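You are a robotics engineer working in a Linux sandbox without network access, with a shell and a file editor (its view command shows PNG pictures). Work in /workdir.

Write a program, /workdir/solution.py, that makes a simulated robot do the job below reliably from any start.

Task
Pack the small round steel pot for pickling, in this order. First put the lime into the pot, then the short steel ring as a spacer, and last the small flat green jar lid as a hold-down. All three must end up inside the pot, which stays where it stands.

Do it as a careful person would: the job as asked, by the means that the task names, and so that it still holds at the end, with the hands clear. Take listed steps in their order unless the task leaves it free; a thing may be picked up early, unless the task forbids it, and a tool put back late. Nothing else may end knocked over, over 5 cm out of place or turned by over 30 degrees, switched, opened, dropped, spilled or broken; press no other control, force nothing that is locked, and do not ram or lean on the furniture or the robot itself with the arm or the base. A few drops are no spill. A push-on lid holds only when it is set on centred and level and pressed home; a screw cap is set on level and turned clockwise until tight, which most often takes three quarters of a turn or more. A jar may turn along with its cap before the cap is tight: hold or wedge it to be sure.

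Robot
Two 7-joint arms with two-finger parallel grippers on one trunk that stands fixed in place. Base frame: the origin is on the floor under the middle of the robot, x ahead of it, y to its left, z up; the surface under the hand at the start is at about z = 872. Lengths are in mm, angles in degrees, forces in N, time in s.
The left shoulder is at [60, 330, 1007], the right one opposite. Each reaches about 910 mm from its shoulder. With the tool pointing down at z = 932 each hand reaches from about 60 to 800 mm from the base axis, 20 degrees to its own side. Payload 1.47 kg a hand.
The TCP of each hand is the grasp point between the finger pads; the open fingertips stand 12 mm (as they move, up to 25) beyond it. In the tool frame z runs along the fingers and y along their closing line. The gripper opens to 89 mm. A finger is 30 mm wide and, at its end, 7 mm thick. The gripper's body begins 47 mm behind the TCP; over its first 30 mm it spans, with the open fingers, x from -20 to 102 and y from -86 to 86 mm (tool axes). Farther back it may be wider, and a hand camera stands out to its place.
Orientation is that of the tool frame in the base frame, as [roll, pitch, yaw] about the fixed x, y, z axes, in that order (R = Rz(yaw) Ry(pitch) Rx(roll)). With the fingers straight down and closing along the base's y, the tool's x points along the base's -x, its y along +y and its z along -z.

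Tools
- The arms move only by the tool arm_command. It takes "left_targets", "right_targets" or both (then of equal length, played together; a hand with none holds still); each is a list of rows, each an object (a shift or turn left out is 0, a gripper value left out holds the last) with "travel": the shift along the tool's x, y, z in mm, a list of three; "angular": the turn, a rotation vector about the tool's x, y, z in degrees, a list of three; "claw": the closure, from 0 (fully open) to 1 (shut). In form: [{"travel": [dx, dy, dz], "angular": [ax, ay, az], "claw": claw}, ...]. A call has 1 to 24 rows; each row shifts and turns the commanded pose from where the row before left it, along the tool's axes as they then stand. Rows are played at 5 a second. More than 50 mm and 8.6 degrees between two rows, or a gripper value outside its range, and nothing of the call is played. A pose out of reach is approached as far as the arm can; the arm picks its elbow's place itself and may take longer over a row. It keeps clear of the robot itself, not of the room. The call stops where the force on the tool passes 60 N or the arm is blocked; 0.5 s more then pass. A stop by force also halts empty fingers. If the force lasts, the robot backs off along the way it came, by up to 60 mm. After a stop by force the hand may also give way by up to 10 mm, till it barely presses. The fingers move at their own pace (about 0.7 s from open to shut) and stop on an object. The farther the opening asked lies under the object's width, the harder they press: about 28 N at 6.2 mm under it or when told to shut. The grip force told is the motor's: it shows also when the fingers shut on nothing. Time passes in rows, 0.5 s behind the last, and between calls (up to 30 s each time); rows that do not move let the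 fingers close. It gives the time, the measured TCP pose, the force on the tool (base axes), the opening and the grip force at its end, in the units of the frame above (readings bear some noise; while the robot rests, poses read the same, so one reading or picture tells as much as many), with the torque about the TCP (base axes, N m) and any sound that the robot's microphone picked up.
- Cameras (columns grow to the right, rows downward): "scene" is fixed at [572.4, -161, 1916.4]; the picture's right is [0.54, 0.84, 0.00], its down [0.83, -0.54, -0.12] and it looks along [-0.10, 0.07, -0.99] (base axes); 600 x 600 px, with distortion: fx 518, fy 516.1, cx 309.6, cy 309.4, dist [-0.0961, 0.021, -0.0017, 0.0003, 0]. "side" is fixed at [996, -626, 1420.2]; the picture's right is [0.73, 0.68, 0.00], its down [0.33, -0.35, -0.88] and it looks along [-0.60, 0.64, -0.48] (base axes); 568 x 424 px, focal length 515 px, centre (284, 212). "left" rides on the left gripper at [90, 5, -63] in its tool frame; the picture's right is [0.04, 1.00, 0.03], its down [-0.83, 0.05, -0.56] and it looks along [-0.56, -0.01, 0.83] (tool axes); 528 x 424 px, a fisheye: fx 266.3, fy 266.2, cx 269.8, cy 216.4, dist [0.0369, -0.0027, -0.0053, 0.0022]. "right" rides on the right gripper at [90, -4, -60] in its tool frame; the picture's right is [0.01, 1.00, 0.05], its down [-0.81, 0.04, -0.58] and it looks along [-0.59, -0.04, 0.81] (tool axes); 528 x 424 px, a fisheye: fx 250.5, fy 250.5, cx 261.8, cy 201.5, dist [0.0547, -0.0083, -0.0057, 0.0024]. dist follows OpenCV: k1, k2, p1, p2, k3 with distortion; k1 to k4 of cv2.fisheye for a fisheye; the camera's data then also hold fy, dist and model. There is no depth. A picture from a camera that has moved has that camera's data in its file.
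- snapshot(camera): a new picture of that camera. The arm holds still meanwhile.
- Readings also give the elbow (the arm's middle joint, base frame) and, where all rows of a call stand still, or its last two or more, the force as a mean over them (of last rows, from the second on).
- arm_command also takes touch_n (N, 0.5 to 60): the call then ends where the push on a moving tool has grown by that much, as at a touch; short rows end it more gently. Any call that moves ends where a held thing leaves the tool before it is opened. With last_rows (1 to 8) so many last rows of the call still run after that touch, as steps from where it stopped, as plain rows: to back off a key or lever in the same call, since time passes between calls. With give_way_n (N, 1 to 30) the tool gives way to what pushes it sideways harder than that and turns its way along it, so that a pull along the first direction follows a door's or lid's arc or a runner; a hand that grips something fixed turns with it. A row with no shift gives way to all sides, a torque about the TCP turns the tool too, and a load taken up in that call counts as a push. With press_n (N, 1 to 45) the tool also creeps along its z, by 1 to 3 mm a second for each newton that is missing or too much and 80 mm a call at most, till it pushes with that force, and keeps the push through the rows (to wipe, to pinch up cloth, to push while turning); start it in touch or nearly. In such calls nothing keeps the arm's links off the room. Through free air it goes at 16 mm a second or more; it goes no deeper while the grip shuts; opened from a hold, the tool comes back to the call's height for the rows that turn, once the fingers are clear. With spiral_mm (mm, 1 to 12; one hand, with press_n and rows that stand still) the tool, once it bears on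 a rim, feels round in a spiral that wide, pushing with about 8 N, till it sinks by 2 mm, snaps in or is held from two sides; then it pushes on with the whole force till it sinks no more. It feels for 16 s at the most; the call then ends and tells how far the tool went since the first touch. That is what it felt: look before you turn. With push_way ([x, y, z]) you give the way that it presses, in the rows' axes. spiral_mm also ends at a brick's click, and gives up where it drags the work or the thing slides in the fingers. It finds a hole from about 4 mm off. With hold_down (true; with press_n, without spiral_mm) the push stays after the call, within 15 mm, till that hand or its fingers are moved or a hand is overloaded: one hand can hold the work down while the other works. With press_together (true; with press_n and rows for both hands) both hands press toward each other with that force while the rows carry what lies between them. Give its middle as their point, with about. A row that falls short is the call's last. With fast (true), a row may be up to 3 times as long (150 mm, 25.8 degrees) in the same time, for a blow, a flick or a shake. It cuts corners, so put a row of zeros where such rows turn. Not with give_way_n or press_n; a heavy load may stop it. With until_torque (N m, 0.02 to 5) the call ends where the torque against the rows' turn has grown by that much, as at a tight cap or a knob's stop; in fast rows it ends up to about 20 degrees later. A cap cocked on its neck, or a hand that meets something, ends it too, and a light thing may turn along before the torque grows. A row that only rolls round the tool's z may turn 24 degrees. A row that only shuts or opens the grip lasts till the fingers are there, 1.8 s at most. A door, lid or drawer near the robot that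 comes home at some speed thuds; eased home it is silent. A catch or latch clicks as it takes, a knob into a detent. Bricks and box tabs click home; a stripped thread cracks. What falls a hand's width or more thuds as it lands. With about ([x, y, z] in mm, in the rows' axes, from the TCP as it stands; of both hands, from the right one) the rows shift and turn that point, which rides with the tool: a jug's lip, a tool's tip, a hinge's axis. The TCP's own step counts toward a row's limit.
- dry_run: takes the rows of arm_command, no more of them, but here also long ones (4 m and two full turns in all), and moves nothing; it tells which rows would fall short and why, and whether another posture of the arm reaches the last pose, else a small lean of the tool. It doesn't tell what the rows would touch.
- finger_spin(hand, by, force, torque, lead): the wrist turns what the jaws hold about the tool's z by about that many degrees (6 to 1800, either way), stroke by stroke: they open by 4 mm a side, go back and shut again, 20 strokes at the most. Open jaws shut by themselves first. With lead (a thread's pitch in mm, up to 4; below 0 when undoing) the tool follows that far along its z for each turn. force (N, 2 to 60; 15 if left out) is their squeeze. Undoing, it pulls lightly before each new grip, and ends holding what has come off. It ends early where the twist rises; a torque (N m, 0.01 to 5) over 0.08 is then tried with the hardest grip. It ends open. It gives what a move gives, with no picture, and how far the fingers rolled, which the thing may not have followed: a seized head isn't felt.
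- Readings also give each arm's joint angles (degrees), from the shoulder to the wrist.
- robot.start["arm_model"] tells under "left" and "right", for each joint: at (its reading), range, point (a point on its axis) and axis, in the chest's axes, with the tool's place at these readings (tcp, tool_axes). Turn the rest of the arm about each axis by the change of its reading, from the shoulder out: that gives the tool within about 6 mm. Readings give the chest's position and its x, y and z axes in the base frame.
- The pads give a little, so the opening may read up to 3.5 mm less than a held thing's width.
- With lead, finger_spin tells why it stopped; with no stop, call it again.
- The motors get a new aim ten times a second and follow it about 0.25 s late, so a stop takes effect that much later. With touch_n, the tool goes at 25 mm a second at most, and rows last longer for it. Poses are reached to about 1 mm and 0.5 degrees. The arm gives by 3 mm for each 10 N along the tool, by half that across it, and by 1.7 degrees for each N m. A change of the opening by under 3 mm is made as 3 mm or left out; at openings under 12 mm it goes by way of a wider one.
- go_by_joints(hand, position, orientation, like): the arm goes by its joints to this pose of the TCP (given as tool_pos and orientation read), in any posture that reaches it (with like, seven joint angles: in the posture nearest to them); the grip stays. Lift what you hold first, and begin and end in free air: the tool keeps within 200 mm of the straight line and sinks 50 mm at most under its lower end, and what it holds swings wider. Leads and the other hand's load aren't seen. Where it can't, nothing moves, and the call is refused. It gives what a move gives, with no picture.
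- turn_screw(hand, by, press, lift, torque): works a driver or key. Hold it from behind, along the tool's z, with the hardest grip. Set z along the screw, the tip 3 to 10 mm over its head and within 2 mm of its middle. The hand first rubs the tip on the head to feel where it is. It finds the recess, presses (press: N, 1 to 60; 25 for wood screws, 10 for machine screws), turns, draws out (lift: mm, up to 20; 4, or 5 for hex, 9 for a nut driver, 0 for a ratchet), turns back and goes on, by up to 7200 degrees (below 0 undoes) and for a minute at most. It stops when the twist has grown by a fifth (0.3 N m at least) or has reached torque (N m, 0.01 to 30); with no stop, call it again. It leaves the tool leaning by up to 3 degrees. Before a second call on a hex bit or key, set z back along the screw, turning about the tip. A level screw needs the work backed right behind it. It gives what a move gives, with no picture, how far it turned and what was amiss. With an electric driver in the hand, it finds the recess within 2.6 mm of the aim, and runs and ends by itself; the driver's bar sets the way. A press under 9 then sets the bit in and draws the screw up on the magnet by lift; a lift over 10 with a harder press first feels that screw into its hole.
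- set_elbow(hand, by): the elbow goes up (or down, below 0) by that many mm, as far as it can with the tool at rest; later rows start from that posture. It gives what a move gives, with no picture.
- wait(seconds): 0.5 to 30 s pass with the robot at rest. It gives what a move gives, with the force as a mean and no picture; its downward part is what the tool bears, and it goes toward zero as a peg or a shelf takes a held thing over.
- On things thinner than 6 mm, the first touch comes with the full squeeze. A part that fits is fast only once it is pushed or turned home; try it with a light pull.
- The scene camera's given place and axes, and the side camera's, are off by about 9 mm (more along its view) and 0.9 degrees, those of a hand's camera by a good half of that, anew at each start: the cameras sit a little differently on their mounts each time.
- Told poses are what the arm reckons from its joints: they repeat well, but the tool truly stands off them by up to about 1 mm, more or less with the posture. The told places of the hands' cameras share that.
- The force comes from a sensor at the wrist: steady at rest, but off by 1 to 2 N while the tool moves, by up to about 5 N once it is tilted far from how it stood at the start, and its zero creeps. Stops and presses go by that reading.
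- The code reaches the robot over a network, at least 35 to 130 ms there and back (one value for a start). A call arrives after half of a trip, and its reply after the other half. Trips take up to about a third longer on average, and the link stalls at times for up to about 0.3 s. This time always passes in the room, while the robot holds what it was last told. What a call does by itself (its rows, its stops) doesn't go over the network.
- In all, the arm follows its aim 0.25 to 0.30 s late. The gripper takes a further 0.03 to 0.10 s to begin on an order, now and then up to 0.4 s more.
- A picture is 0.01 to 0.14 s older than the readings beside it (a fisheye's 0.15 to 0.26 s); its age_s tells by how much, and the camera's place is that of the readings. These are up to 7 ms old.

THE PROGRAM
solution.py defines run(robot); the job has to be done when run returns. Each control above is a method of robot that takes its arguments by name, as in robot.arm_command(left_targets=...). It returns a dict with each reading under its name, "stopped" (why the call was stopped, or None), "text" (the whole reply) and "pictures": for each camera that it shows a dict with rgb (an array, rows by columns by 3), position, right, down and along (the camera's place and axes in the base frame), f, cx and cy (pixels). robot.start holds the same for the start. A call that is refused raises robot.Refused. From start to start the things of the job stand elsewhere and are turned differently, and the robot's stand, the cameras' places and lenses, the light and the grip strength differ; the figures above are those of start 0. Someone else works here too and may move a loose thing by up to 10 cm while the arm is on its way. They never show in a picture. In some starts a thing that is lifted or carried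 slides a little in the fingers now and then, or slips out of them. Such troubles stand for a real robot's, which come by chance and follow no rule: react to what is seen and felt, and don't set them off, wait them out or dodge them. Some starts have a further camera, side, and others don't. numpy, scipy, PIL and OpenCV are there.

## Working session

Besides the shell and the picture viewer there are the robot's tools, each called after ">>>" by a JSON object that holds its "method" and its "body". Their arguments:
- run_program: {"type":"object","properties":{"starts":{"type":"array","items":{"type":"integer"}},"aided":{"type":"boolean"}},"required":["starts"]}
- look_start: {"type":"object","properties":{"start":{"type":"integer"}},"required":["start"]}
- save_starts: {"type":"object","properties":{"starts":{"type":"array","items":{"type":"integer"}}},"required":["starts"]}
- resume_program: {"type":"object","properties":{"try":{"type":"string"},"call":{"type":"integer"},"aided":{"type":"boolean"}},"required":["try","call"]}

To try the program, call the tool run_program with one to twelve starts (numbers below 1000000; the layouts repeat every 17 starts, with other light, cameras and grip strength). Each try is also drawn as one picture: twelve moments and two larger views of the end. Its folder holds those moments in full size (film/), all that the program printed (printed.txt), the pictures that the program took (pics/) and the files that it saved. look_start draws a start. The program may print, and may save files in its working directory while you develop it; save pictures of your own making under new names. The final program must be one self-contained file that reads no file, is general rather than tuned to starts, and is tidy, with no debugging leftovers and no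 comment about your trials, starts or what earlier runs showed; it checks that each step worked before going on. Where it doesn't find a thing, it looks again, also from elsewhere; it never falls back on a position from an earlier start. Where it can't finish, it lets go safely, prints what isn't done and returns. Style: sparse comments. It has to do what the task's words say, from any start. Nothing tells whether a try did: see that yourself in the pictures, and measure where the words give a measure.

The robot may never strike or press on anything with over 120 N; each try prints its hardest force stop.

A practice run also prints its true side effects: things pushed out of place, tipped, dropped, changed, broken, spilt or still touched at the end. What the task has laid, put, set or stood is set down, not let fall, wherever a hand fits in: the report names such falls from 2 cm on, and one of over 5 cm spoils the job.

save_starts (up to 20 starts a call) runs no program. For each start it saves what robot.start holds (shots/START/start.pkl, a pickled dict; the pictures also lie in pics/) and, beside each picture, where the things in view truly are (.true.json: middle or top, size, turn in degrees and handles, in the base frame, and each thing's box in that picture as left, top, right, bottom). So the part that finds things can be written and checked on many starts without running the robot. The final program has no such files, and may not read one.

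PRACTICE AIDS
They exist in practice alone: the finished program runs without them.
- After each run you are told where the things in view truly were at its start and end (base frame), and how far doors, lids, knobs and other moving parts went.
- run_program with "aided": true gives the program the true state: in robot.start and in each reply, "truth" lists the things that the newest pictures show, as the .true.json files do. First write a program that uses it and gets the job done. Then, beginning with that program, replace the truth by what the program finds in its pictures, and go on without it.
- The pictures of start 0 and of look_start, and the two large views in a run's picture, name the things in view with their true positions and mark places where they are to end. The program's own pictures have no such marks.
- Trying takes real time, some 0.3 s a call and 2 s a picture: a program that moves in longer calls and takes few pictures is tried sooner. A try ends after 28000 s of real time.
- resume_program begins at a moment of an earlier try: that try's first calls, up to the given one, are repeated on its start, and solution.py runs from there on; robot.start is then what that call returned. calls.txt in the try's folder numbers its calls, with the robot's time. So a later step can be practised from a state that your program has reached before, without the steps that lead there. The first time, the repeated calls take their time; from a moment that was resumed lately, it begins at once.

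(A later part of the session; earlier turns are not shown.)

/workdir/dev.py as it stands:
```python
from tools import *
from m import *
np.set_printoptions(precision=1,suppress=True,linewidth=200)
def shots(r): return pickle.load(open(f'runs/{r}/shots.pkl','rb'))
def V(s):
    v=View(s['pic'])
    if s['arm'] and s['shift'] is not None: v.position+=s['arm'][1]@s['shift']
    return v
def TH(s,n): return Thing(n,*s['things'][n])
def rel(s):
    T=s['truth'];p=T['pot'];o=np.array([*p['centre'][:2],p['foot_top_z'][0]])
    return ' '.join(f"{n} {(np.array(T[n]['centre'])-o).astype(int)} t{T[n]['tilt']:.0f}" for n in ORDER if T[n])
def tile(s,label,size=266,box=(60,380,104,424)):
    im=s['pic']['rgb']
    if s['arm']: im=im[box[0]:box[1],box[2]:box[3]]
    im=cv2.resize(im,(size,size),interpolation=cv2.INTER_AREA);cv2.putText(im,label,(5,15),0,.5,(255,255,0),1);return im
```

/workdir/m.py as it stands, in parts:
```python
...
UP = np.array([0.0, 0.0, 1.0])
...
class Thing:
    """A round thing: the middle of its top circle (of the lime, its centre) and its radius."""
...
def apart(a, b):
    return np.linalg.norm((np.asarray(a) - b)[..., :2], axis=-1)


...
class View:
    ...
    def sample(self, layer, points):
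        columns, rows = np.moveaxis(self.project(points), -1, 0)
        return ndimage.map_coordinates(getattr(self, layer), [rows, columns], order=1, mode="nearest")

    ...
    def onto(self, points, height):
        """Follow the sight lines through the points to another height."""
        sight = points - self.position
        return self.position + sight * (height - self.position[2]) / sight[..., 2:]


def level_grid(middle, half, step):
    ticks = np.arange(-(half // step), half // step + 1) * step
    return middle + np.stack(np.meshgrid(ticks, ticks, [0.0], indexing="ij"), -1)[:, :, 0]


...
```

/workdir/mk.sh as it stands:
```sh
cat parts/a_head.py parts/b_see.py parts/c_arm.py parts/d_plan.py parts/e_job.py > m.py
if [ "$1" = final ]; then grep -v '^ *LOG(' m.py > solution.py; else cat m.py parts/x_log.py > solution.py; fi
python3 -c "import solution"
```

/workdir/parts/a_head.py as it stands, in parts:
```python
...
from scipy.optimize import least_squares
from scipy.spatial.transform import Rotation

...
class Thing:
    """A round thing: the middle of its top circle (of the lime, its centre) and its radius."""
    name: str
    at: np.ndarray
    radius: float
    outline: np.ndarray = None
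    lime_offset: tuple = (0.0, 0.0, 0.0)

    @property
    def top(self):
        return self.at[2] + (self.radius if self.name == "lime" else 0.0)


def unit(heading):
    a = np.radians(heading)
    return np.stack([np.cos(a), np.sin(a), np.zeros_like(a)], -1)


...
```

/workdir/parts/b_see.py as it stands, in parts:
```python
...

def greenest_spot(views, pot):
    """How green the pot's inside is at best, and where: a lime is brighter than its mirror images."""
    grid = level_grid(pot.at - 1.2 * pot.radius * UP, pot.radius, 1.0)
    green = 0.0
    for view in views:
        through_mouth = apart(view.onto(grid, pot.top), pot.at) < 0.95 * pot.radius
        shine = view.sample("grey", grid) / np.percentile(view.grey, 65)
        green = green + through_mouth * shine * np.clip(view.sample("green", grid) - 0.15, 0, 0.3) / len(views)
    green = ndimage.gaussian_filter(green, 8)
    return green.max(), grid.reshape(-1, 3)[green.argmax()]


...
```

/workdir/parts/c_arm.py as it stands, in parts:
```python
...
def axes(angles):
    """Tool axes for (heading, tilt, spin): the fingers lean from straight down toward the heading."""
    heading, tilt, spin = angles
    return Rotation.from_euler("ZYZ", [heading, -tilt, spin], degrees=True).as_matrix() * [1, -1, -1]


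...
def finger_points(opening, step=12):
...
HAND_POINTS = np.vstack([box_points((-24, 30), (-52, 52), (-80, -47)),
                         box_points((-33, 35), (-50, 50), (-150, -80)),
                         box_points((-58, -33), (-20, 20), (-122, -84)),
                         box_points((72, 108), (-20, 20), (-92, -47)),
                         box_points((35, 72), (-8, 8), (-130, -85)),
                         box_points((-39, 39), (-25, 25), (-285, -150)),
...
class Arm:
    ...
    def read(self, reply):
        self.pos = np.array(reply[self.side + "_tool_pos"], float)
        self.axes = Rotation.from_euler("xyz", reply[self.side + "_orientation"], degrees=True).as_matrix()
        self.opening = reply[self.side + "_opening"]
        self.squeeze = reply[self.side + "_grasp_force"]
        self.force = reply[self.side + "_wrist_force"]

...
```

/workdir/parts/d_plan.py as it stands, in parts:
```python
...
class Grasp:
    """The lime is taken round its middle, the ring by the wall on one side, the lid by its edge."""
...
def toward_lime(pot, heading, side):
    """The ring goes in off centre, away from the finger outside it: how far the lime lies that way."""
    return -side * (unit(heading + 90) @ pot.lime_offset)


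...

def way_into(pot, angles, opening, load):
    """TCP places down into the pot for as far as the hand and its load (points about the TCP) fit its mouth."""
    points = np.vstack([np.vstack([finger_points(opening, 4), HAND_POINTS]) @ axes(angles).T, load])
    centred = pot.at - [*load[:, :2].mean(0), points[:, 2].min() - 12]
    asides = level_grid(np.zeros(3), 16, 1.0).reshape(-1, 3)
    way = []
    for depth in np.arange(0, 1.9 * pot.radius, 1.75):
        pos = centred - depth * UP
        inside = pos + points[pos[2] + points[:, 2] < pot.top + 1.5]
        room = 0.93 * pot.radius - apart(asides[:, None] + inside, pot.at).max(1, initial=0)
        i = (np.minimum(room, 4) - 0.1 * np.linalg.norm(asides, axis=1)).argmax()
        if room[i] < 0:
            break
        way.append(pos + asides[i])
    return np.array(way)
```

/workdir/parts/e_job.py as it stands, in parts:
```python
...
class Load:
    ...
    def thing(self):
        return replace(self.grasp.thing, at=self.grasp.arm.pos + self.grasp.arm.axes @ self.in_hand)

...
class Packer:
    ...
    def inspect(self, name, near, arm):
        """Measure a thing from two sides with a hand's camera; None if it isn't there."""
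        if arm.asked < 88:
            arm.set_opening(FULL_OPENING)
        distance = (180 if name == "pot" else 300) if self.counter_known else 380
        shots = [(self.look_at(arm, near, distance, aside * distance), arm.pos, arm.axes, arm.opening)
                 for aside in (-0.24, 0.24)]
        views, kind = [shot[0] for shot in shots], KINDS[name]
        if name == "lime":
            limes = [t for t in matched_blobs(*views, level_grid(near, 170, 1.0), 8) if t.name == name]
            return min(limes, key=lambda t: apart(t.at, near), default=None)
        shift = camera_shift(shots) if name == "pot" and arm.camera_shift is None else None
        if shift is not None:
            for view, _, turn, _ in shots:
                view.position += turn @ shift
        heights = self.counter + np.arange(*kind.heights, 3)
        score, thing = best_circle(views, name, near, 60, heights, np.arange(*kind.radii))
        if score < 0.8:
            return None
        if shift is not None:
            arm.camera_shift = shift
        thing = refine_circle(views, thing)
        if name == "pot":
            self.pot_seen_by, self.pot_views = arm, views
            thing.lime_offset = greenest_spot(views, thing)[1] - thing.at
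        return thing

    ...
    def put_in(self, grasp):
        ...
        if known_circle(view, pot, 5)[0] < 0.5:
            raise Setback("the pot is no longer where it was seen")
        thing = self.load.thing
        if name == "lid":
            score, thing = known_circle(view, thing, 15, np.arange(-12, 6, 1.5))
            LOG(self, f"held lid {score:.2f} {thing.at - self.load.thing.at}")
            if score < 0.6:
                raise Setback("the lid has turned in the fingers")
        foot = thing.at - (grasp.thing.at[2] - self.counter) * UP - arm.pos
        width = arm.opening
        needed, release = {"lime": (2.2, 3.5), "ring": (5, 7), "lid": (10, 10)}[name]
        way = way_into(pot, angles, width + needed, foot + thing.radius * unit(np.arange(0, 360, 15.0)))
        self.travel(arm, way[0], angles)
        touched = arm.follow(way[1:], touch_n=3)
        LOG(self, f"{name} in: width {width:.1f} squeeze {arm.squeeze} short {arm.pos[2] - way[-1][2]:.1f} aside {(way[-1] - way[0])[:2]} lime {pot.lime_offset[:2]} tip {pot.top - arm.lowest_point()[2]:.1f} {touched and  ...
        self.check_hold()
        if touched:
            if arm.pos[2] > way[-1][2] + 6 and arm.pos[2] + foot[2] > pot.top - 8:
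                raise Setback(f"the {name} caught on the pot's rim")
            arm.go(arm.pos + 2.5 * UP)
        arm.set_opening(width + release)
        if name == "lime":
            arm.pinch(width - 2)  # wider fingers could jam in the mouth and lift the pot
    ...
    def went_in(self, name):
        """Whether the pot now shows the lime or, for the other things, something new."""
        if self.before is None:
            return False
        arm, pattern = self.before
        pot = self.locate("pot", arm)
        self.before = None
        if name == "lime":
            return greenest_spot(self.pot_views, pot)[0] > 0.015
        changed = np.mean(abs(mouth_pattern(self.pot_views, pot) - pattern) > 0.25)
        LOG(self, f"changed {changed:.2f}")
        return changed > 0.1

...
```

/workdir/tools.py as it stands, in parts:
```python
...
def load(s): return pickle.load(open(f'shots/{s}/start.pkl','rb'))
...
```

View /workdir/v/a.png

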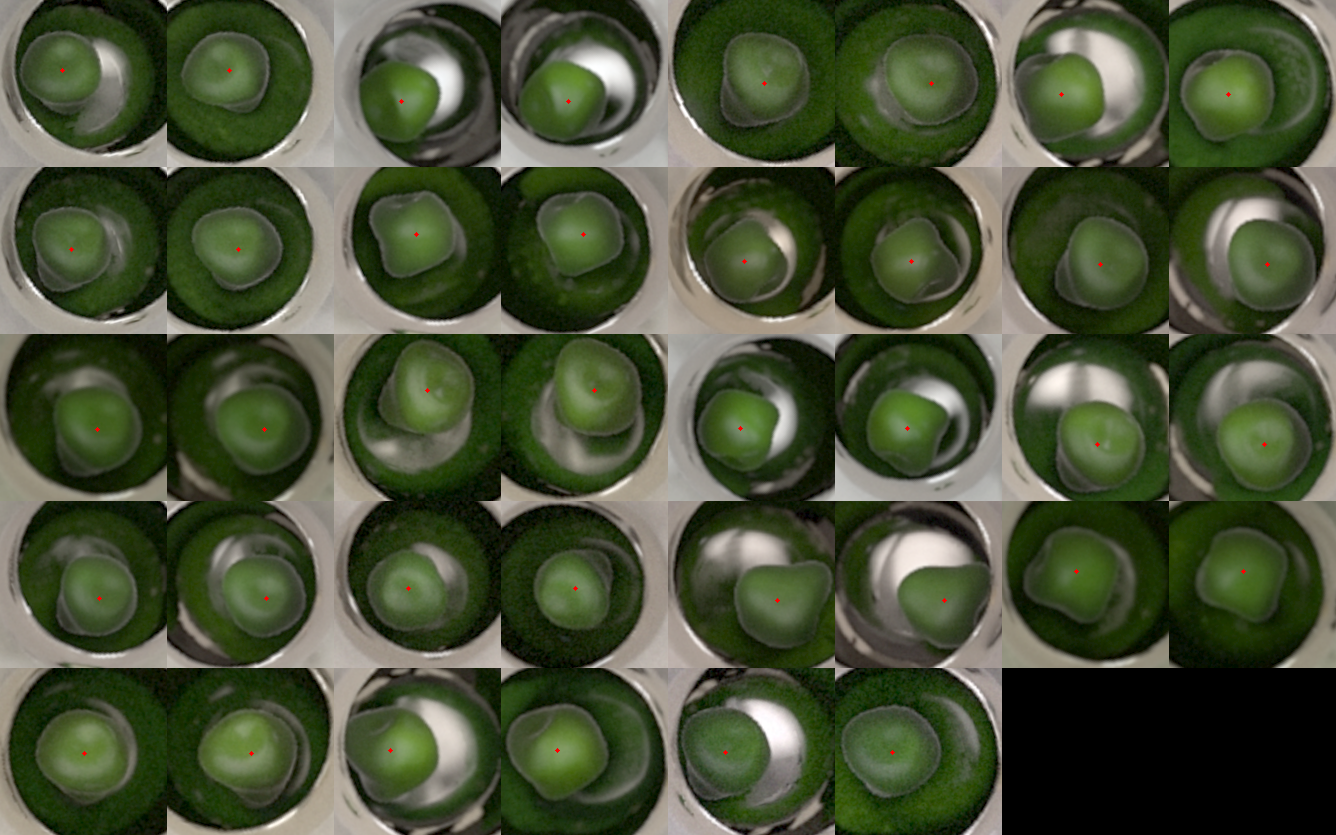

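```bash
cd /workdir && cat > t9.py <<'E'
from dev import *
D=[(r,[V(a),V(b)],Thing('pot',at,rad),np.array(T['lime']['centre'])-at) for r,a,b,at,rad,T,*_ in pickle.load(open('v/limes.pkl','rb'))]
def spot(views,pot,depth,lo,hi,sig,mouth):
    grid = level_grid(pot.at - depth * pot.radius * UP, 1.3*pot.radius, 1.0)
    green = 0.0
    for view in views:
        through_mouth = apart(view.onto(grid, pot.top), pot.at) < mouth * pot.radius
        shine = view.sample("grey", grid) / np.percentile(view.grey, 65)
        green = green + through_mouth * shine * np.clip(view.sample("green", grid) - lo, 0, hi) / len(views)
    green = ndimage.gaussian_filter(green, sig,mode='constant')
    return grid.reshape(-1, 3)[green.argmax()]-pot.at,green.max()
T=np.array([d[3][:2] for d in D])
for depth,(lo,hi),sig in product((1.2,1.45,1.7,1.9),((.15,.3),(.1,.15)),(8,12,15)):
    E=np.array([spot(d[1],d[2],depth,lo,hi,sig,.95)[0][:2] for d in D])
    k=(E*T).sum()/(E*E).sum()
    print(depth,lo,hi,sig,'bias',(E-T).mean(0),'rms',np.sqrt(((E-T)**2).sum(1).mean()).round(1),'k',k.round(2),'rms',np.sqrt(((k*E-T)**2).sum(1).mean()).round(1))
E
python3 t9.py
```

```text
1.2 0.15 0.3 8 bias [-2.6 -1. ] rms 6.4 k 1.55 rms 4.9
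1.2 0.15 0.3 12 bias [-1.8 -1.1] rms 4.8 k 1.32 rms 3.8
1.2 0.15 0.3 15 bias [-1.5 -1.2] rms 4.5 k 1.25 rms 3.8
1.2 0.1 0.15 8 bias [-0.6 -1.7] rms 4.7 k 1.26 rms 4.0
1.2 0.1 0.15 12 bias [-1.  -1.4] rms 3.7 k 1.21 rms 3.1
1.2 0.1 0.15 15 bias [-1.1 -1.3] rms 3.7 k 1.2 rms 3.0
1.45 0.15 0.3 8 bias [-3.5 -1.2] rms 6.9 k 1.41 rms 6.0
1.45 0.15 0.3 12 bias [-2.6 -1.1] rms 5.2 k 1.28 rms 4.5
1.45 0.15 0.3 15 bias [-2.1 -1.3] rms 4.8 k 1.22 rms 4.3
1.45 0.1 0.15 8 bias [-1.3 -1.8] rms 4.7 k 1.2 rms 4.3
1.45 0.1 0.15 12 bias [-1.8 -1.6] rms 4.0 k 1.17 rms 3.6
1.45 0.1 0.15 15 bias [-1.7 -1.3] rms 3.8 k 1.17 rms 3.4
1.7 0.15 0.3 8 bias [-4.2 -1.1] rms 7.2 k 1.27 rms 6.8
1.7 0.15 0.3 12 bias [-3.4 -1.2] rms 5.6 k 1.18 rms 5.3
1.7 0.15 0.3 15 bias [-3.1 -1.3] rms 5.4 k 1.14 rms 5.2
1.7 0.1 0.15 8 bias [-2.  -1.5] rms 4.7 k 1.14 rms 4.5
1.7 0.1 0.15 12 bias [-2.4 -1.5] rms 4.3 k 1.12 rms 4.1
1.7 0.1 0.15 15 bias [-2.5 -1.5] rms 4.3 k 1.1 rms 4.2
1.9 0.15 0.3 8 bias [-4.8 -1.2] rms 7.5 k 1.12 rms 7.5
1.9 0.15 0.3 12 bias [-4.  -1.3] rms 6.1 k 1.1 rms 6.0
1.9 0.15 0.3 15 bias [-3.6 -1.3] rms 5.7 k 1.09 rms 5.7
1.9 0.1 0.15 8 bias [-2.7 -1.3] rms 5.0 k 1.08 rms 4.9
1.9 0.1 0.15 12 bias [-2.9 -1.6] rms 4.7 k 1.06 rms 4.6
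1.9 0.1 0.15 15 bias [-3.  -1.6] rms 4.7 k 1.04 rms 4.7
```

```bash
cd /workdir && cat >> t9.py <<'E'
print()
def spot2(views,pot,depth,lo,hi,rad,pw):
    grid = level_grid(pot.at - depth * pot.radius * UP, 1.3*pot.radius, 1.0)
    green = 0.0
    for view in views:
        through_mouth = apart(view.onto(grid, pot.top), pot.at) < .97 * pot.radius
        shine = view.sample("grey", grid) / np.percentile(view.grey, 65)
        green = np.maximum(green , through_mouth * shine**pw * np.clip(view.sample("green", grid) - lo, 0, hi))
    green = ndimage.gaussian_filter(green, rad,mode='constant')
    return grid.reshape(-1, 3)[green.argmax()]-pot.at,green.max()
for depth,(lo,hi),sig,pw in product((1.0,1.2,1.4),((.1,.15),(.08,.08)),(12,15),(1,)):
    R=[spot2(d[1],d[2],depth,lo,hi,sig,pw) for d in D]
    E=np.array([r[0][:2] for r in R])
    k=(E*T).sum()/(E*E).sum()
    print(depth,lo,hi,sig,pw,'bias',(E-T).mean(0),'rms',np.sqrt(((E-T)**2).sum(1).mean()).round(1),'k',k.round(2),'rms',np.sqrt(((k*E-T)**2).sum(1).mean()).round(1))
E
python3 t9.py | tail -13
```

```text
1.0 0.1 0.15 12 1 bias [-0.7 -1.2] rms 4.2 k 1.29 rms 3.2
1.0 0.1 0.15 15 1 bias [-0.6 -1. ] rms 4.2 k 1.31 rms 3.0
1.0 0.08 0.08 12 1 bias [-0.8 -1.1] rms 4.5 k 1.32 rms 3.3
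1.0 0.08 0.08 15 1 bias [-0.8 -0.8] rms 4.5 k 1.35 rms 3.2
1.2 0.1 0.15 12 1 bias [-0.9 -1.8] rms 4.2 k 1.19 rms 3.7
1.2 0.1 0.15 15 1 bias [-0.9 -1.6] rms 3.9 k 1.2 rms 3.4
1.2 0.08 0.08 12 1 bias [-1.1 -1.7] rms 4.4 k 1.21 rms 3.9
1.2 0.08 0.08 15 1 bias [-1.1 -1.3] rms 4.5 k 1.27 rms 3.7
1.4 0.1 0.15 12 1 bias [-1.1 -2.1] rms 4.4 k 1.14 rms 4.2
1.4 0.1 0.15 15 1 bias [-1.3 -1.9] rms 4.3 k 1.14 rms 4.0
1.4 0.08 0.08 12 1 bias [-1.2 -2.2] rms 4.7 k 1.13 rms 4.5
1.4 0.08 0.08 15 1 bias [-1.5 -1.8] rms 4.5 k 1.17 rms 4.1
```

```bash
cd /workdir && cat runs/020_start113/log.txt runs/020_start119/log.txt runs/020_start111/log.txt runs/020_start117/log.txt | grep -E 'ring|lid'; python3 - <<'E'
p='parts/b_see.py';s=open(p).read()
s=s.replace('''np.clip(view.sample("green", grid) - 0.15, 0, 0.3) / len(views)
    green = ndimage.gaussian_filter(green, 8)''','''np.clip(view.sample("green", grid) - 0.1, 0, 0.15) / len(views)
    green = ndimage.gaussian_filter(green, 12, mode="constant")''')
s=s.replace("grid = level_grid(pot.at - 1.2 * pot.radius * UP, pot.radius, 1.0)","grid = level_grid(pot.at - 1.2 * pot.radius * UP, 1.3 * pot.radius, 1.0)")
open(p,'w').write(s)
E
sh mk.sh; cat > t10.py <<'E'
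from dev import *
import glob,os
e=[];f=[]
for r in sorted(glob.glob('runs/*_start*')):
    if not os.path.exists(r+'/shots.pkl') or r<'runs/014': continue
    S=shots(r[5:])
    P=[i for i,s in enumerate(S) if s['tag']=='0 inspect pot']
    if len(P)<4 or P[-1]+1>=len(S): continue
    for L,i in ((e,P[1]),(f,P[-1])): L.append(1000*greenest_spot([V(S[i-1]),V(S[i])],TH(S[i+1],'pot'))[0])
print(np.sort(e));print(np.sort(f))
E
python3 t10.py
```

```text
20 ring left turn 0 tilt 0 merit 28
23 ring in: width 7.9 squeeze 27.7 short 18.7 aside [-3. -8.] lime [ -2. -11.] tip 21.3 touch
31 lid right turn 0 tilt 38 merit 6
34 held lid 0.98 [2.  1.  4.5]
34 lid in: width 58.9 squeeze 17.2 short 0.1 aside [0. 0.] lime [ -3. -19.] tip 0.2 None
20 ring left turn 0 tilt 20 merit 20
23 ring in: width 9.1 squeeze 28.4 short 0.9 aside [-5. -8.] lime [-5. -8.] tip 26.1 None
31 lid right turn 0 tilt 16 merit 13
34 held lid 0.96 [3.  1.  4.5]
34 lid in: width 60.7 squeeze 17.0 short -0.4 aside [0. 0.] lime [-3. -2.] tip 1.3 None
18 ring right turn -10 tilt 34 merit 12
21 ring in: width 7.9 squeeze 28.3 short 5.1 aside [ 1. 10.] lime [1. 6.] tip 25.8 touch
27 lid right turn 0 tilt 52 merit 2
30 held lid 0.95 [-1.  0.  3.]
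30 lid in: width 68.4 squeeze 22.3 short 0.2 aside [0. 0.] lime [-4. 16.] tip -0.2 None
20 ring left turn 0 tilt 0 merit 19
23 ring in: width 8.4 squeeze 27.8 short 1.8 aside [-6. -7.] lime [ 0. -1.] tip 37.3 None
29 lid left turn 0 tilt 24 merit 11
32 held lid 0.98 [ 1.  -1.   4.5]
32 lid in: width 60.5 squeeze 16.9 short 0.6 aside [0. 0.] lime [-6. -5.] tip 0.2 None
[0.  0.  0.  0.  0.  0.  0.  0.  0.  0.  0.  0.  0.  0.  0.  0.  0.  0.  0.  0.  0.  0.  0.  0.  0.  0.  0.  0.  0.  0.  0.  0.  0.  0.  0.  0.1 0.4]
[24.8 25.6 28.6 28.9 29.6 30.4 31.3 31.3 31.6 32.5 32.6 32.7 33.3 33.9 34.2 35.  35.3 35.4 35.4 35.6 35.8 36.4 36.7 36.9 37.2 37.3 38.  40.1 40.3 41.  41.5 42.  42.8 43.2 43.2 43.7 46.6]
```

```bash
cd /workdir && python3 - <<'E'
p='parts/b_see.py';s=open(p).read()
s=s.replace('''def greenest_spot(views, pot):
    """How green the pot's inside is at best, and where: a lime is brighter than its mirror images."""''','''def lime_in(views, pot):
    """Where a lime lies, from the pot's middle, or None. It is brighter than its mirror images."""''')
s=s.replace("    return green.max(), grid.reshape(-1, 3)[green.argmax()]\n","    return (grid.reshape(-1, 3)[green.argmax()] - pot.at) * [1.2, 1.2, 0] if green.max() > 0.008 else None\n")
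open(p,'w').write(s)
p='parts/a_head.py';s=open(p).read()
s=s.replace("    lime_offset: tuple = (0.0, 0.0, 0.0)\n","    lime_offset: np.ndarray = None\n")
open(p,'w').write(s)
p='parts/d_plan.py';s=open(p).read()
s=s.replace("    return -side * (unit(heading + 90) @ pot.lime_offset)\n","    return 0 if pot.lime_offset is None else -side * (unit(heading + 90) @ pot.lime_offset)\n")
i=s.index("def way_into")
s=s[:i]+'''def way_into(pot, angles, opening, load):
    """TCP places down into the pot, toward the lime, for as far as the hand and its load (points about the TCP) fit."""
    points = np.vstack([load, np.vstack([finger_points(opening, 4), HAND_POINTS]) @ axes(angles).T])
    bulge = 0.45 * (np.arange(len(points)) < len(load))  # the fingers must be free to rise straight out
    centred = pot.at - [*load[:, :2].mean(0), points[:, 2].min() - 12]
    asides = level_grid(np.zeros(3), 18, 1.0).reshape(-1, 3)
    aim = np.zeros(3) if pot.lime_offset is None else pot.lime_offset
    way = []
    for depth in np.arange(0, 1.9 * pot.radius, 1.75):
        pos = centred - depth * UP
        below = pot.top - pos[2] - points[:, 2]
        wall = 0.93 * pot.radius + bulge * np.clip(below, 0, 0.4 * pot.radius)
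        inside = below > -1.5
        room = (wall[inside] - apart(asides[:, None] + pos + points[inside], pot.at)).min(1, initial=3)
        i = (room - 0.1 * apart(asides, aim * min(depth / pot.radius, 1) ** 2)).argmax()
        if room[i] < 0:
            break
        way.append(pos + asides[i])
    return np.array(way)


'''
open(p,'w').write(s)
p='parts/e_job.py';s=open(p).read()
s=s.replace("thing.lime_offset = greenest_spot(views, thing)[1] - thing.at","thing.lime_offset = lime_in(views, thing)")
s=s.replace("return greenest_spot(self.pot_views, pot)[0] > 0.015","return pot.lime_offset is not None")
s=s.replace("lime {pot.lime_offset[:2]}","lime {pot.lime_offset}")
s=s.replace('''        way = way_into(pot, angles, width + needed, foot + thing.radius * unit(np.arange(0, 360, 15.0)))
''','''        around = thing.radius * unit(np.arange(0, 360, 15.0))
        way = way_into(pot, angles, width + needed, np.vstack([foot + around, thing.at - arm.pos + around]))
''')
open(p,'w').write(s)
E
sh mk.sh; cat > t11.py <<'E'
from dev import *
import time
class R: start=load(0)
arm=Arm(R,'right')
for tilt in (0,16,30):
  for off in ([0,-15,0],[0,-3,0],[8,-12,0],[-8,-12,0]):
    pot=Thing('pot',np.array([0,0,84.]),39.5,lime_offset=np.array(off,float))
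    th=Thing('ring',np.array([0,0,29.]),28.)
    g=Grasp(arm,th,(0,tilt,0),1);pos=g.pos(0)
    ar=th.radius*unit(np.arange(0,360,15.));t=time.time()
    w=way_into(pot,g.angles,8.5+5,np.vstack([-pos+ar,th.at-pos+ar]))
    f=w-pos-pot.at
    print(tilt,off,round(time.time()-t,2),' '.join(f'{x:.0f},{y:.0f},{-z:.0f}' for x,y,z in f[::-3][::-1]))
E
python3 t11.py
```

```text
0 [0, -15, 0] 0.12 0,-0,-10 0,-0,-5 0,-1,0 0,-3,6 0,-5,11 0,-9,16 0,-11,21 0,-12,26
0 [0, -3, 0] 0.12 0,-0,-10 0,-0,-5 0,-0,0 0,-1,6 0,-1,11 0,-9,16 0,-9,21 0,-12,26
0 [8, -12, 0] 0.11 0,-0,-10 0,-0,-5 1,-1,0 2,-2,6 3,-4,11 2,-10,16 4,-11,21 0,-12,26
0 [-8, -12, 0] 0.11 0,-0,-10 0,-0,-5 -1,-1,0 -2,-2,6 -3,-4,11 -2,-10,16 -4,-11,21 0,-12,26
16 [0, -15, 0] 0.07 0,-0,-10 0,-0,-5 0,-1,0 0,-3,6 0,-5,11 0,-8,16 0,-11,21 1,-12,26
16 [0, -3, 0] 0.07 0,-0,-10 0,-0,-5 0,-0,0 0,-1,6 0,-1,11 2,-7,16 -1,-9,21 1,-12,26
16 [8, -12, 0] 0.07 0,-0,-10 0,-0,-5 1,-1,0 2,-2,6 3,-4,11 4,-7,16 3,-12,21 3,-12,26
16 [-8, -12, 0] 0.07 0,-0,-10 0,-0,-5 -1,-1,0 -2,-2,6 -3,-4,11 -2,-9,16 -4,-11,21 0,-12,26
30 [0, -15, 0] 0.06 0,-0,-10 0,-0,-5 0,-1,0 0,-3,6 0,-5,11 0,-8,16 0,-11,21 0,-12,26
30 [0, -3, 0] 0.06 0,-0,-10 0,-0,-5 0,-0,0 0,-1,6 0,-1,11 2,-6,16 1,-7,21 0,-12,26
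30 [8, -12, 0] 0.06 0,-0,-10 0,-0,-5 1,-1,0 2,-2,6 3,-4,11 4,-6,16 6,-9,21 3,-12,26
30 [-8, -12, 0] 0.06 0,-0,-10 0,-0,-5 -1,-1,0 -2,-2,6 -3,-4,11 -3,-8,16 -5,-10,21 0,-12,26
```

```bash
cd /workdir && python3 - <<'E'
p='parts/d_plan.py';s=open(p).read()
i=s.index("def way_into")
s=s[:i]+'''def way_into(pot, angles, opening, load, release):
    """TCP places down into the pot and toward the lime, as deep as the fingers can still open by `release`."""
    hand = np.vstack([finger_points(opening, 4), HAND_POINTS]) @ axes(angles).T
    centred = pot.at - [*load[:, :2].mean(0), min(hand[:, 2].min(), load[:, 2].min()) - 12]
    asides = level_grid(np.zeros(3), 18, 1.0).reshape(-1, 3)
    aim = np.zeros(3) if pot.lime_offset is None else pot.lime_offset

    def room(points, bulge):
        inside = points[points[:, 2] < pot.top + 1.5]
        wall = 0.93 * pot.radius + bulge * np.clip(pot.top - inside[:, 2], 0, 0.4 * pot.radius)
        return (wall - apart(asides[:, None] + inside, pot.at)).min(1, initial=np.inf)

    way, length = [], 0
    for depth in np.arange(0, 1.9 * pot.radius, 1.75):
        pos = centred - depth * UP
        for_hand = room(pos + hand, 0)  # only the load goes under the rim: the fingers rise straight out
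        for_both = np.minimum(for_hand, room(pos + load, 0.45))
        i = (np.minimum(for_both, 3) - 0.1 * apart(asides, aim * min(depth / pot.radius, 1) ** 2)).argmax()
        if for_both[i] < 0:
            break
        way.append(pos + asides[i])
        if 2 * for_hand[i] >= release:
            length = len(way)
    return np.array(way[:length])


'''
open(p,'w').write(s)
p='parts/e_job.py';s=open(p).read()
s=s.replace("way_into(pot, angles, width + needed, np.vstack([foot + around, thing.at - arm.pos + around]))","way_into(pot, angles, width, np.vstack([foot + around, thing.at - arm.pos + around]), needed)")
open(p,'w').write(s)
E
sh mk.sh; sed -i 's/8.5+5,np.vstack(\[-pos+ar,th.at-pos+ar\]))/8.5,np.vstack([-pos+ar,th.at-pos+ar]),5)/' t11.py; python3 t11.py
```

```text
0 [0, -15, 0] 0.85 0,-0,-10 0,-0,-5 0,-1,0 0,-3,6 0,-5,11 0,-8,16 0,-11,21 0,-12,26 0,-8,32 0,-9,37 0,-11,42 0,-12,48 0,-12,53
0 [0, -3, 0] 0.78 0,-0,-10 0,-0,-5 0,-0,0 0,-1,6 0,-1,11 0,-6,16 0,-6,21 0,-10,26 0,-8,32 0,-9,37 0,-10,42 0,-10,48 0,-10,53
0 [8, -12, 0] 0.78 0,-0,-10 0,-0,-5 1,-1,0 2,-2,6 3,-4,11 3,-8,16 5,-9,21 5,-12,26 0,-8,32 0,-9,37 4,-11,42 5,-12,48 5,-12,53
0 [-8, -12, 0] 0.79 0,-0,-10 0,-0,-5 -1,-1,0 -2,-2,6 -3,-4,11 -3,-8,16 -5,-9,21 -5,-12,26 0,-8,32 0,-9,37 -4,-11,42 -5,-12,48 -5,-12,53
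16 [0, -15, 0] 0.46 0,-0,-12 0,-0,-7 0,-1,-2 0,-2,4 0,-4,9 0,-7,14 0,-10,20 0,-12,25 0,-8,30 2,-9,35 0,-11,40 0,-12,46 1,-12,51
16 [0, -3, 0] 0.46 0,-0,-12 0,-0,-7 0,-0,-2 0,-0,4 0,-1,9 0,-5,14 0,-6,20 3,-9,25 0,-8,30 2,-9,35 3,-10,40 2,-11,46 3,-11,51
16 [8, -12, 0] 0.49 0,-0,-12 0,-0,-7 1,-1,-2 1,-2,4 2,-3,9 4,-5,14 5,-8,20 5,-11,25 1,-8,30 2,-9,35 3,-10,40 5,-11,46 5,-11,51
16 [-8, -12, 0] 0.47 0,-0,-12 0,-0,-7 -1,-1,-2 -1,-2,4 -2,-3,9 -2,-6,14 -4,-8,20 -4,-11,25 0,-8,30 2,-9,35 0,-11,40 0,-12,46 -1,-13,51
30 [0, -15, 0] 0.36 0,-0,-10 0,-0,-5 0,-1,0 0,-3,6 0,-5,11 0,-8,16 0,-11,21 0,-12,26 3,-8,32 1,-10,37 4,-11,42 5,-12,47
30 [0, -3, 0] 0.36 0,-0,-10 0,-0,-5 0,-0,0 0,-1,6 0,-1,11 1,-4,16 0,-5,21 2,-9,26 3,-8,32 1,-10,37 4,-11,42 5,-12,47
30 [8, -12, 0] 0.37 0,-0,-10 0,-0,-5 1,-1,0 2,-2,6 3,-4,11 4,-6,16 6,-9,21 5,-12,26 3,-8,32 2,-10,37 4,-11,42 5,-12,47
30 [-8, -12, 0] 0.37 0,-0,-10 0,-0,-5 -1,-1,0 -2,-2,6 -3,-4,11 -4,-6,16 -6,-9,21 -5,-11,26 3,-8,32 1,-10,37 4,-11,42 5,-12,47
```

```bash
cd /workdir && python3 - <<'E'
p='parts/d_plan.py';s=open(p).read()
i=s.index("def way_into")
s=s[:i]+'''def way_into(pot, hand, foot, radius, height, release):
    """TCP places down into the pot and toward the lime, as deep as the fingers can still open by `release`.

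    The hand's points and the load's foot count from the TCP. Only the load may go in under the rim,
    for the fingers have to rise straight out."""
    centred = pot.at - [*foot[:2], min(hand[:, 2].min(), foot[2]) - 12]
    asides = level_grid(np.zeros(3), 18, 1.0).reshape(-1, 3)
    aim = np.zeros(3) if pot.lime_offset is None else pot.lime_offset
    mouth, way, length = 0.93 * pot.radius, [], 0
    for depth in np.arange(0, 1.9 * pot.radius, 1.75):
        pos = centred - depth * UP
        inside = pos + hand[pos[2] + hand[:, 2] < pot.top + 1.5]
        room = hand_room = mouth - cdist(asides[:, :2], (pot.at - inside)[:, :2]).max(1, initial=0)
        sunk = pot.top - pos[2] - foot[2]
        if sunk > -1.5:
            bulge = 0.45 * np.clip(sunk - height, 0, 0.4 * pot.radius)
            room = np.minimum(hand_room, mouth + bulge - radius - apart(asides, 0))
        i = (np.minimum(room, 3) - 0.1 * apart(asides, aim * min(depth / pot.radius, 1) ** 2)).argmax()
        if room[i] < 0:
            break
        way.append(pos + asides[i])
        if 2 * hand_room[i] >= release:
            length = len(way)
    return np.array(way[:length])


'''
open(p,'w').write(s)
p='parts/a_head.py';s=open(p).read()
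s=s.replace("from scipy.spatial.transform","from scipy.spatial.distance import cdist\nfrom scipy.spatial.transform")
open(p,'w').write(s)
p='parts/e_job.py';s=open(p).read()
s=s.replace('''        foot = thing.at - (grasp.thing.at[2] - self.counter) * UP - arm.pos
        width = arm.opening
''','''        height, width = grasp.thing.top - self.counter, arm.opening
        foot = [*thing.at[:2], thing.top - height] - arm.pos
''')
s=s.replace('''        around = thing.radius * unit(np.arange(0, 360, 15.0))
        way = way_into(pot, angles, width, np.vstack([foot + around, thing.at - arm.pos + around]), needed)
''','''        hand = np.vstack([finger_points(width, 4), HAND_POINTS]) @ axes(angles).T
        way = way_into(pot, hand, foot, thing.radius, height, needed)
''')
open(p,'w').write(s)
E
sh mk.sh; sed -i 's/w=way_into.*/w=way_into(pot,np.vstack([finger_points(8.5, 4), HAND_POINTS]) @ axes(g.angles).T,-pos,28,29,5)/' t11.py; python3 t11.py
```

```text
0 [0, -15, 0] 0.07 0,0,-10 0,0,-5 0,-1,0 0,-3,6 0,-5,11 0,-6,16 0,-6,21 0,-8,26 0,-8,32 0,-9,37 0,-11,42 0,-12,48 0,-12,53
0 [0, -3, 0] 0.05 0,0,-10 0,0,-5 0,0,0 0,-1,6 0,-1,11 0,-6,16 0,-6,21 0,-8,26 0,-8,32 0,-9,37 0,-10,42 0,-10,48 0,-10,53
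0 [8, -12, 0] 0.05 0,0,-10 0,0,-5 1,-1,0 2,-2,6 3,-4,11 0,-6,16 0,-6,21 1,-8,26 0,-8,32 0,-9,37 4,-11,42 4,-12,48 4,-12,53
0 [-8, -12, 0] 0.05 0,0,-10 0,0,-5 -1,-1,0 -2,-2,6 -3,-4,11 0,-6,16 0,-6,21 -1,-8,26 0,-8,32 0,-9,37 -4,-11,42 -4,-12,48 -4,-12,53
16 [0, -15, 0] 0.03 0,0,-12 0,0,-7 0,-1,-2 0,-2,4 0,-4,9 0,-5,14 0,-6,20 3,-7,25 0,-8,30 2,-9,35 0,-11,40 0,-12,46 1,-12,51
16 [0, -3, 0] 0.03 0,0,-12 0,0,-7 0,0,-2 0,0,4 0,-1,9 0,-5,14 0,-6,20 3,-7,25 0,-8,30 2,-9,35 3,-10,40 2,-11,46 3,-11,51
16 [8, -12, 0] 0.03 0,0,-12 0,0,-7 1,-1,-2 1,-2,4 2,-3,9 4,-4,14 1,-6,20 3,-7,25 1,-8,30 2,-9,35 3,-10,40 5,-11,46 5,-11,51
16 [-8, -12, 0] 0.03 0,0,-12 0,0,-7 -1,-1,-2 -1,-2,4 -2,-3,9 0,-5,14 -1,-6,20 -1,-8,25 0,-8,30 2,-9,35 0,-11,40 0,-12,46 1,-12,51
30 [0, -15, 0] 0.02 0,0,-10 0,0,-5 0,-1,0 0,-3,6 0,-5,11 0,-5,16 0,-5,21 2,-7,26 3,-8,32 1,-10,37 4,-11,42 5,-12,47
30 [0, -3, 0] 0.02 0,0,-10 0,0,-5 0,0,0 0,-1,6 0,-1,11 1,-4,16 0,-5,21 2,-7,26 3,-8,32 1,-10,37 4,-11,42 5,-12,47
30 [8, -12, 0] 0.02 0,0,-10 0,0,-5 1,-1,0 2,-2,6 3,-4,11 4,-4,16 2,-5,21 3,-7,26 3,-8,32 1,-10,37 4,-11,42 5,-12,47
30 [-8, -12, 0] 0.02 0,0,-10 0,0,-5 -1,-1,0 -2,-2,6 -3,-4,11 -2,-5,16 0,-5,21 2,-7,26 3,-8,32 1,-10,37 4,-11,42 5,-12,47
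```

>>> {"method": "run_program", "body": {"starts": [107,108,110,113,116,118,119,111], "aided": true}}

```text
start 107: the program ran to its end; ended at 196 s after 116 calls; force stops 0; side effects: none; picture: runs/022_start107/film.png
truly, at the start (base frame, mm): lime middle [382.0, -119.0, 906.0], turned 147.0 degrees; steel grease pot middle [574.0, -69.0, 928.0], turned 129.0 degrees; biscuit ring middle [430.0, 57.0, 900.0], turned 90.0 degrees; jar lid middle [800.0, -109.0, 891.0], turned 105.0 degrees; soap pump middle [415.0, 364.0, 1046.0], slid to -0.0 (shut 0.0, open 16.0); hand soap dispenser middle [406.0, 358.0, 951.0], turned 141.0 degrees
truly, at the end (base frame, mm): lime middle [555.0, -59.0, 914.0], turned -66.0 degrees; steel grease pot middle [572.0, -69.0, 928.0], turned 129.0 degrees; biscuit ring middle [578.0, -67.0, 917.0], turned 75.0 degrees; jar lid middle [604.0, -75.0, 921.0], turned 68.0 degrees; soap pump middle [415.0, 364.0, 1046.0], slid to -0.0 (shut 0.0, open 16.0); hand soap dispenser middle [406.0, 358.0, 951.0], turned 141.0 degrees; waffle maker plug middle [325.0, 618.0, 968.0], turned 96.0 degrees; waffle maker cord middle [404.0, 603.0, 898.0]; waffle maker lid middle [600.0, 541.0, 975.0], turned to -0.0 degrees (shut 0.0, open 100.0)
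truly, parts that move: soap pump slides from 0 (shut) to 16 (open) mm: -0 at the start, -0 to -0 on the way, -0 at the end; waffle maker lid turns from 0 (shut) to 100 (open) degrees: -0 at the start, -0 to -0 on the way, -0 at the end; disposal button slides from 0 (shut) to 5 (open) mm: -0 at the start, -0 to -0 on the way, -0 at the end

start 108: the program ran to its end; ended at 217 s after 124 calls; force stops 0; side effects: none; picture: runs/022_start108/film.png
truly, at the start (base frame, mm): lime middle [466.0, -257.0, 885.0], turned 99.0 degrees; steel grease pot middle [612.0, -39.0, 907.0], turned 73.0 degrees; biscuit ring middle [286.0, 153.0, 879.0], turned 66.0 degrees; jar lid middle [728.0, -54.0, 870.0], turned 77.0 degrees; soap pump middle [419.0, 405.0, 1020.0], slid to -0.0 (shut 0.0, open 15.0)
truly, at the end (base frame, mm): lime middle [615.0, -27.0, 889.0], turned 163.0 degrees; steel grease pot middle [611.0, -38.0, 907.0], turned 73.0 degrees; biscuit ring middle [612.0, -27.0, 900.0], turned 62.0 degrees; jar lid middle [595.0, -35.0, 917.0], turned 78.0 degrees; soap pump middle [419.0, 405.0, 1020.0], slid to -0.0 (shut 0.0, open 15.0); hand soap dispenser middle [409.0, 409.0, 929.0], turned 89.0 degrees; waffle maker plug middle [327.0, 664.0, 945.0], turned 93.0 degrees; waffle maker lid middle [588.0, 573.0, 951.0], turned to -0.0 degrees (shut 0.0, open 100.0); waffle maker cord middle [403.0, 644.0, 877.0]
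truly, parts that move: soap pump slides from 0 (shut) to 15 (open) mm: -0 at the start, -0 to -0 on the way, -0 at the end; disposal button slides from 0 (shut) to 5 (open) mm: -0 at the start, -0 to -0 on the way, -0 at the end; waffle maker lid turns from 0 (shut) to 100 (open) degrees: -0 at the start, -0 to -0 on the way, -0 at the end

start 110: the program ran to its end; ended at 227 s after 123 calls; force stops 0; side effects: none; picture: runs/022_start110/film.png
truly, at the start (base frame, mm): lime middle [729.0, -194.0, 910.0], turned 36.0 degrees; steel grease pot middle [565.0, 65.0, 933.0], turned 92.0 degrees; biscuit ring middle [691.0, 163.0, 905.0], turned -3.0 degrees; jar lid middle [811.0, 6.0, 895.0], turned 88.0 degrees
truly, at the end (base frame, mm): lime middle [562.0, 51.0, 916.0], turned 8.0 degrees; steel grease pot middle [565.0, 65.0, 933.0], turned 92.0 degrees; biscuit ring middle [567.0, 60.0, 940.0], turned 0.0 degrees; jar lid middle [573.0, 82.0, 951.0], turned 95.0 degrees; soap pump middle [481.0, 501.0, 1050.0], slid to -0.0 (shut 0.0, open 15.0); hand soap dispenser middle [474.0, 510.0, 955.0], turned 57.0 degrees; waffle maker plug middle [360.0, 713.0, 972.0], turned 95.0 degrees
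truly, parts that move: soap pump slides from 0 (shut) to 15 (open) mm: -0 at the start, -0 to -0 on the way, -0 at the end; disposal button slides from 0 (shut) to 5 (open) mm: -0 at the start, -0 to -0 on the way, -0 at the end; kitchen tap spout turns from -75 (shut) to 12 (open) degrees: 0 at the start, 0 to 0 on the way, 0 at the end; dishwasher program dial turns from 0 (shut) to 240 (open) degrees: 0 at the start, 0 to 0 on the way, 0 at the end; salad spinner crank turns from 0 (shut) to 360 (open) degrees: 0 at the start, 0 to 0 on the way, 0 at the end; salad spinner basket turns from 0 (shut) to 360 (open) degrees: -0 at the start, -0 to -0 on the way, -0 at the end; waffle maker lid turns from 0 (shut) to 100 (open) degrees: -0 at the start, -0 to -0 on the way, -0 at the end

start 113: the program ran to its end; ended at 221 s after 124 calls; force stops 0; side effects: none; picture: runs/022_start113/film.png
truly, at the start (base frame, mm): lime middle [556.0, 48.0, 875.0], turned 83.0 degrees; steel grease pot middle [579.0, -61.0, 897.0], turned -90.0 degrees; biscuit ring middle [418.0, 112.0, 870.0], turned 47.0 degrees; jar lid middle [847.0, 0.0, 861.0], turned 88.0 degrees
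truly, at the end (base frame, mm): lime middle [572.0, -67.0, 879.0], turned 3.0 degrees; steel grease pot middle [579.0, -61.0, 897.0], turned -90.0 degrees; biscuit ring middle [571.0, -67.0, 878.0], turned 32.0 degrees; jar lid middle [596.0, -65.0, 897.0], turned 90.0 degrees; soap pump middle [634.0, 554.0, 1009.0], slid to -0.0 (shut 0.0, open 15.0)
truly, parts that move: soap pump slides from 0 (shut) to 15 (open) mm: -0 at the start, -0 to -0 on the way, -0 at the end; dishwasher program dial turns from 0 (shut) to 240 (open) degrees: 0 at the start, 0 to 0 on the way, 0 at the end; disposal button slides from 0 (shut) to 5 (open) mm: -0 at the start, -0 to -0 on the way, -0 at the end

start 116: the program ran to its end; ended at 428 s after 213 calls; force stops 0; side effects: none; picture: runs/022_start116/film.png
truly, at the start (base frame, mm): lime middle [692.0, -486.0, 1006.0], turned 138.0 degrees; steel grease pot middle [798.0, -335.0, 1031.0], turned 16.0 degrees; biscuit ring middle [859.0, -221.0, 1000.0], turned -172.0 degrees; jar lid middle [931.0, -300.0, 989.0], turned 90.0 degrees; dishwasher program dial middle [422.0, -94.0, 864.0], turned to 0.0 degrees (shut 0.0, open 240.0)
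truly, at the end (base frame, mm): lime middle [805.0, -339.0, 1010.0], turned 169.0 degrees; steel grease pot middle [795.0, -331.0, 1031.0], turned 16.0 degrees; biscuit ring middle [803.0, -339.0, 1030.0], turned -153.0 degrees; jar lid middle [929.0, -291.0, 989.0], turned 111.0 degrees; soap pump middle [644.0, 324.0, 1159.0], slid to -0.0 (shut 0.0, open 17.0); waffle maker plug middle [569.0, 573.0, 1074.0], turned 85.0 degrees; hand soap dispenser middle [632.0, 322.0, 1056.0], turned 119.0 degrees
truly, parts that move: dishwasher program dial turns from 0 (shut) to 240 (open) degrees: 0 at the start, 0 to 0 on the way, 0 at the end; soap pump slides from 0 (shut) to 17 (open) mm: -0 at the start, -0 to -0 on the way, -0 at the end; disposal button slides from 0 (shut) to 5 (open) mm: -0 at the start, -0 to -0 on the way, -0 at the end; dishwasher start button slides from 0 (shut) to 2 (open) mm: -0 at the start, -0 to -0 on the way, -0 at the end
Setback: the right arm fell short
Setback: the right arm fell short
Setback: there is no room to grip the lid
Setback: there is no room to grip the lid
Setback: the right arm fell short
Setback: the right arm fell short
Not in the pot: lid

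start 118: the program ran to its end; ended at 273 s after 154 calls; force stops 0; side effects: none; picture: runs/022_start118/film.png
truly, at the start (base frame, mm): lime middle [525.0, -228.0, 978.0], turned -158.0 degrees; steel grease pot middle [732.0, -30.0, 1002.0], turned 88.0 degrees; biscuit ring middle [759.0, 83.0, 972.0], turned 113.0 degrees; jar lid middle [890.0, -34.0, 962.0], turned 89.0 degrees; soap pump middle [547.0, 491.0, 1129.0], slid to -0.0 (shut 0.0, open 17.0); dishwasher program dial middle [373.0, 134.0, 838.0], turned to 0.0 degrees (shut 0.0, open 240.0); hand soap dispenser middle [536.0, 496.0, 1027.0], turned 84.0 degrees
truly, at the end (base frame, mm): lime middle [739.0, -42.0, 982.0], turned 151.0 degrees; steel grease pot middle [732.0, -31.0, 1002.0], turned 88.0 degrees; biscuit ring middle [732.0, -36.0, 992.0], turned 70.0 degrees; jar lid middle [721.0, -15.0, 1000.0], turned 22.0 degrees; soap pump middle [547.0, 491.0, 1129.0], slid to -0.0 (shut 0.0, open 17.0); hand soap dispenser middle [536.0, 496.0, 1027.0], turned 84.0 degrees
truly, parts that move: soap pump slides from 0 (shut) to 17 (open) mm: -0 at the start, -0 to -0 on the way, -0 at the end; dishwasher program dial turns from 0 (shut) to 240 (open) degrees: 0 at the start, 0 to 0 on the way, 0 at the end; disposal button slides from 0 (shut) to 5 (open) mm: -0 at the start, -0 to -0 on the way, -0 at the end
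Setback: the lid is no longer where it was seen

start 119: the program ran to its end; ended at 195 s after 116 calls; force stops 0; side effects: none; picture: runs/022_start119/film.png
truly, at the start (base frame, mm): lime middle [364.0, -243.0, 892.0], turned -124.0 degrees; steel grease pot middle [614.0, -190.0, 914.0], turned -153.0 degrees; biscuit ring middle [698.0, 124.0, 887.0], turned 166.0 degrees; jar lid middle [782.0, -72.0, 878.0], turned 75.0 degrees; soap pump middle [431.0, 401.0, 1029.0], slid to -0.0 (shut 0.0, open 15.0)
truly, at the end (base frame, mm): lime middle [616.0, -186.0, 896.0], turned -167.0 degrees; steel grease pot middle [614.0, -191.0, 914.0], turned -153.0 degrees; biscuit ring middle [616.0, -195.0, 913.0], turned 140.0 degrees; jar lid middle [616.0, -209.0, 927.0], turned 85.0 degrees; soap pump middle [431.0, 401.0, 1029.0], slid to -0.0 (shut 0.0, open 15.0); hand soap dispenser middle [420.0, 404.0, 937.0], turned 92.0 degrees; waffle maker plug middle [353.0, 642.0, 953.0], turned 93.0 degrees
truly, parts that move: soap pump slides from 0 (shut) to 15 (open) mm: -0 at the start, -0 to -0 on the way, -0 at the end; disposal button slides from 0 (shut) to 5 (open) mm: -0 at the start, -0 to -0 on the way, -0 at the end; salad spinner crank turns from 0 (shut) to 360 (open) degrees: 0 at the start, 0 to 0 on the way, 0 at the end; salad spinner basket turns from 0 (shut) to 360 (open) degrees: -0 at the start, -0 to -0 on the way, -0 at the end; waffle maker lid turns from 0 (shut) to 100 (open) degrees: -0 at the start, -0 to -0 on the way, -0 at the end

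start 111: the program ran to its end; ended at 194 s after 116 calls; force stops 0; side effects: none; picture: runs/022_start111/film.png
truly, at the start (base frame, mm): lime middle [456.0, -313.0, 992.0], turned -137.0 degrees; steel grease pot middle [799.0, -66.0, 1016.0], turned 71.0 degrees; biscuit ring middle [685.0, -18.0, 985.0], turned 178.0 degrees; jar lid middle [936.0, -243.0, 975.0], turned 92.0 degrees; soap pump middle [632.0, 232.0, 1146.0], slid to -0.0 (shut 0.0, open 17.0); hand soap dispenser middle [620.0, 235.0, 1041.0], turned 97.0 degrees; dishwasher program dial middle [403.0, -130.0, 849.0], turned to 0.0 degrees (shut 0.0, open 240.0)
truly, at the end (base frame, mm): lime middle [809.0, -68.0, 996.0], turned -165.0 degrees; steel grease pot middle [799.0, -65.0, 1016.0], turned 71.0 degrees; biscuit ring middle [810.0, -74.0, 1015.0], turned 173.0 degrees; jar lid middle [799.0, -84.0, 1036.0], turned 104.0 degrees; waffle maker plug middle [454.0, 555.0, 1060.0], turned 94.0 degrees; soap pump middle [632.0, 232.0, 1146.0], slid to -0.0 (shut 0.0, open 17.0); waffle maker cord middle [540.0, 534.0, 982.0]
truly, parts that move: soap pump slides from 0 (shut) to 17 (open) mm: -0 at the start, -0 to -0 on the way, -0 at the end; dishwasher program dial turns from 0 (shut) to 240 (open) degrees: 0 at the start, 0 to 0 on the way, 0 at the end; disposal button slides from 0 (shut) to 5 (open) mm: -0 at the start, -0 to -0 on the way, -0 at the end
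```

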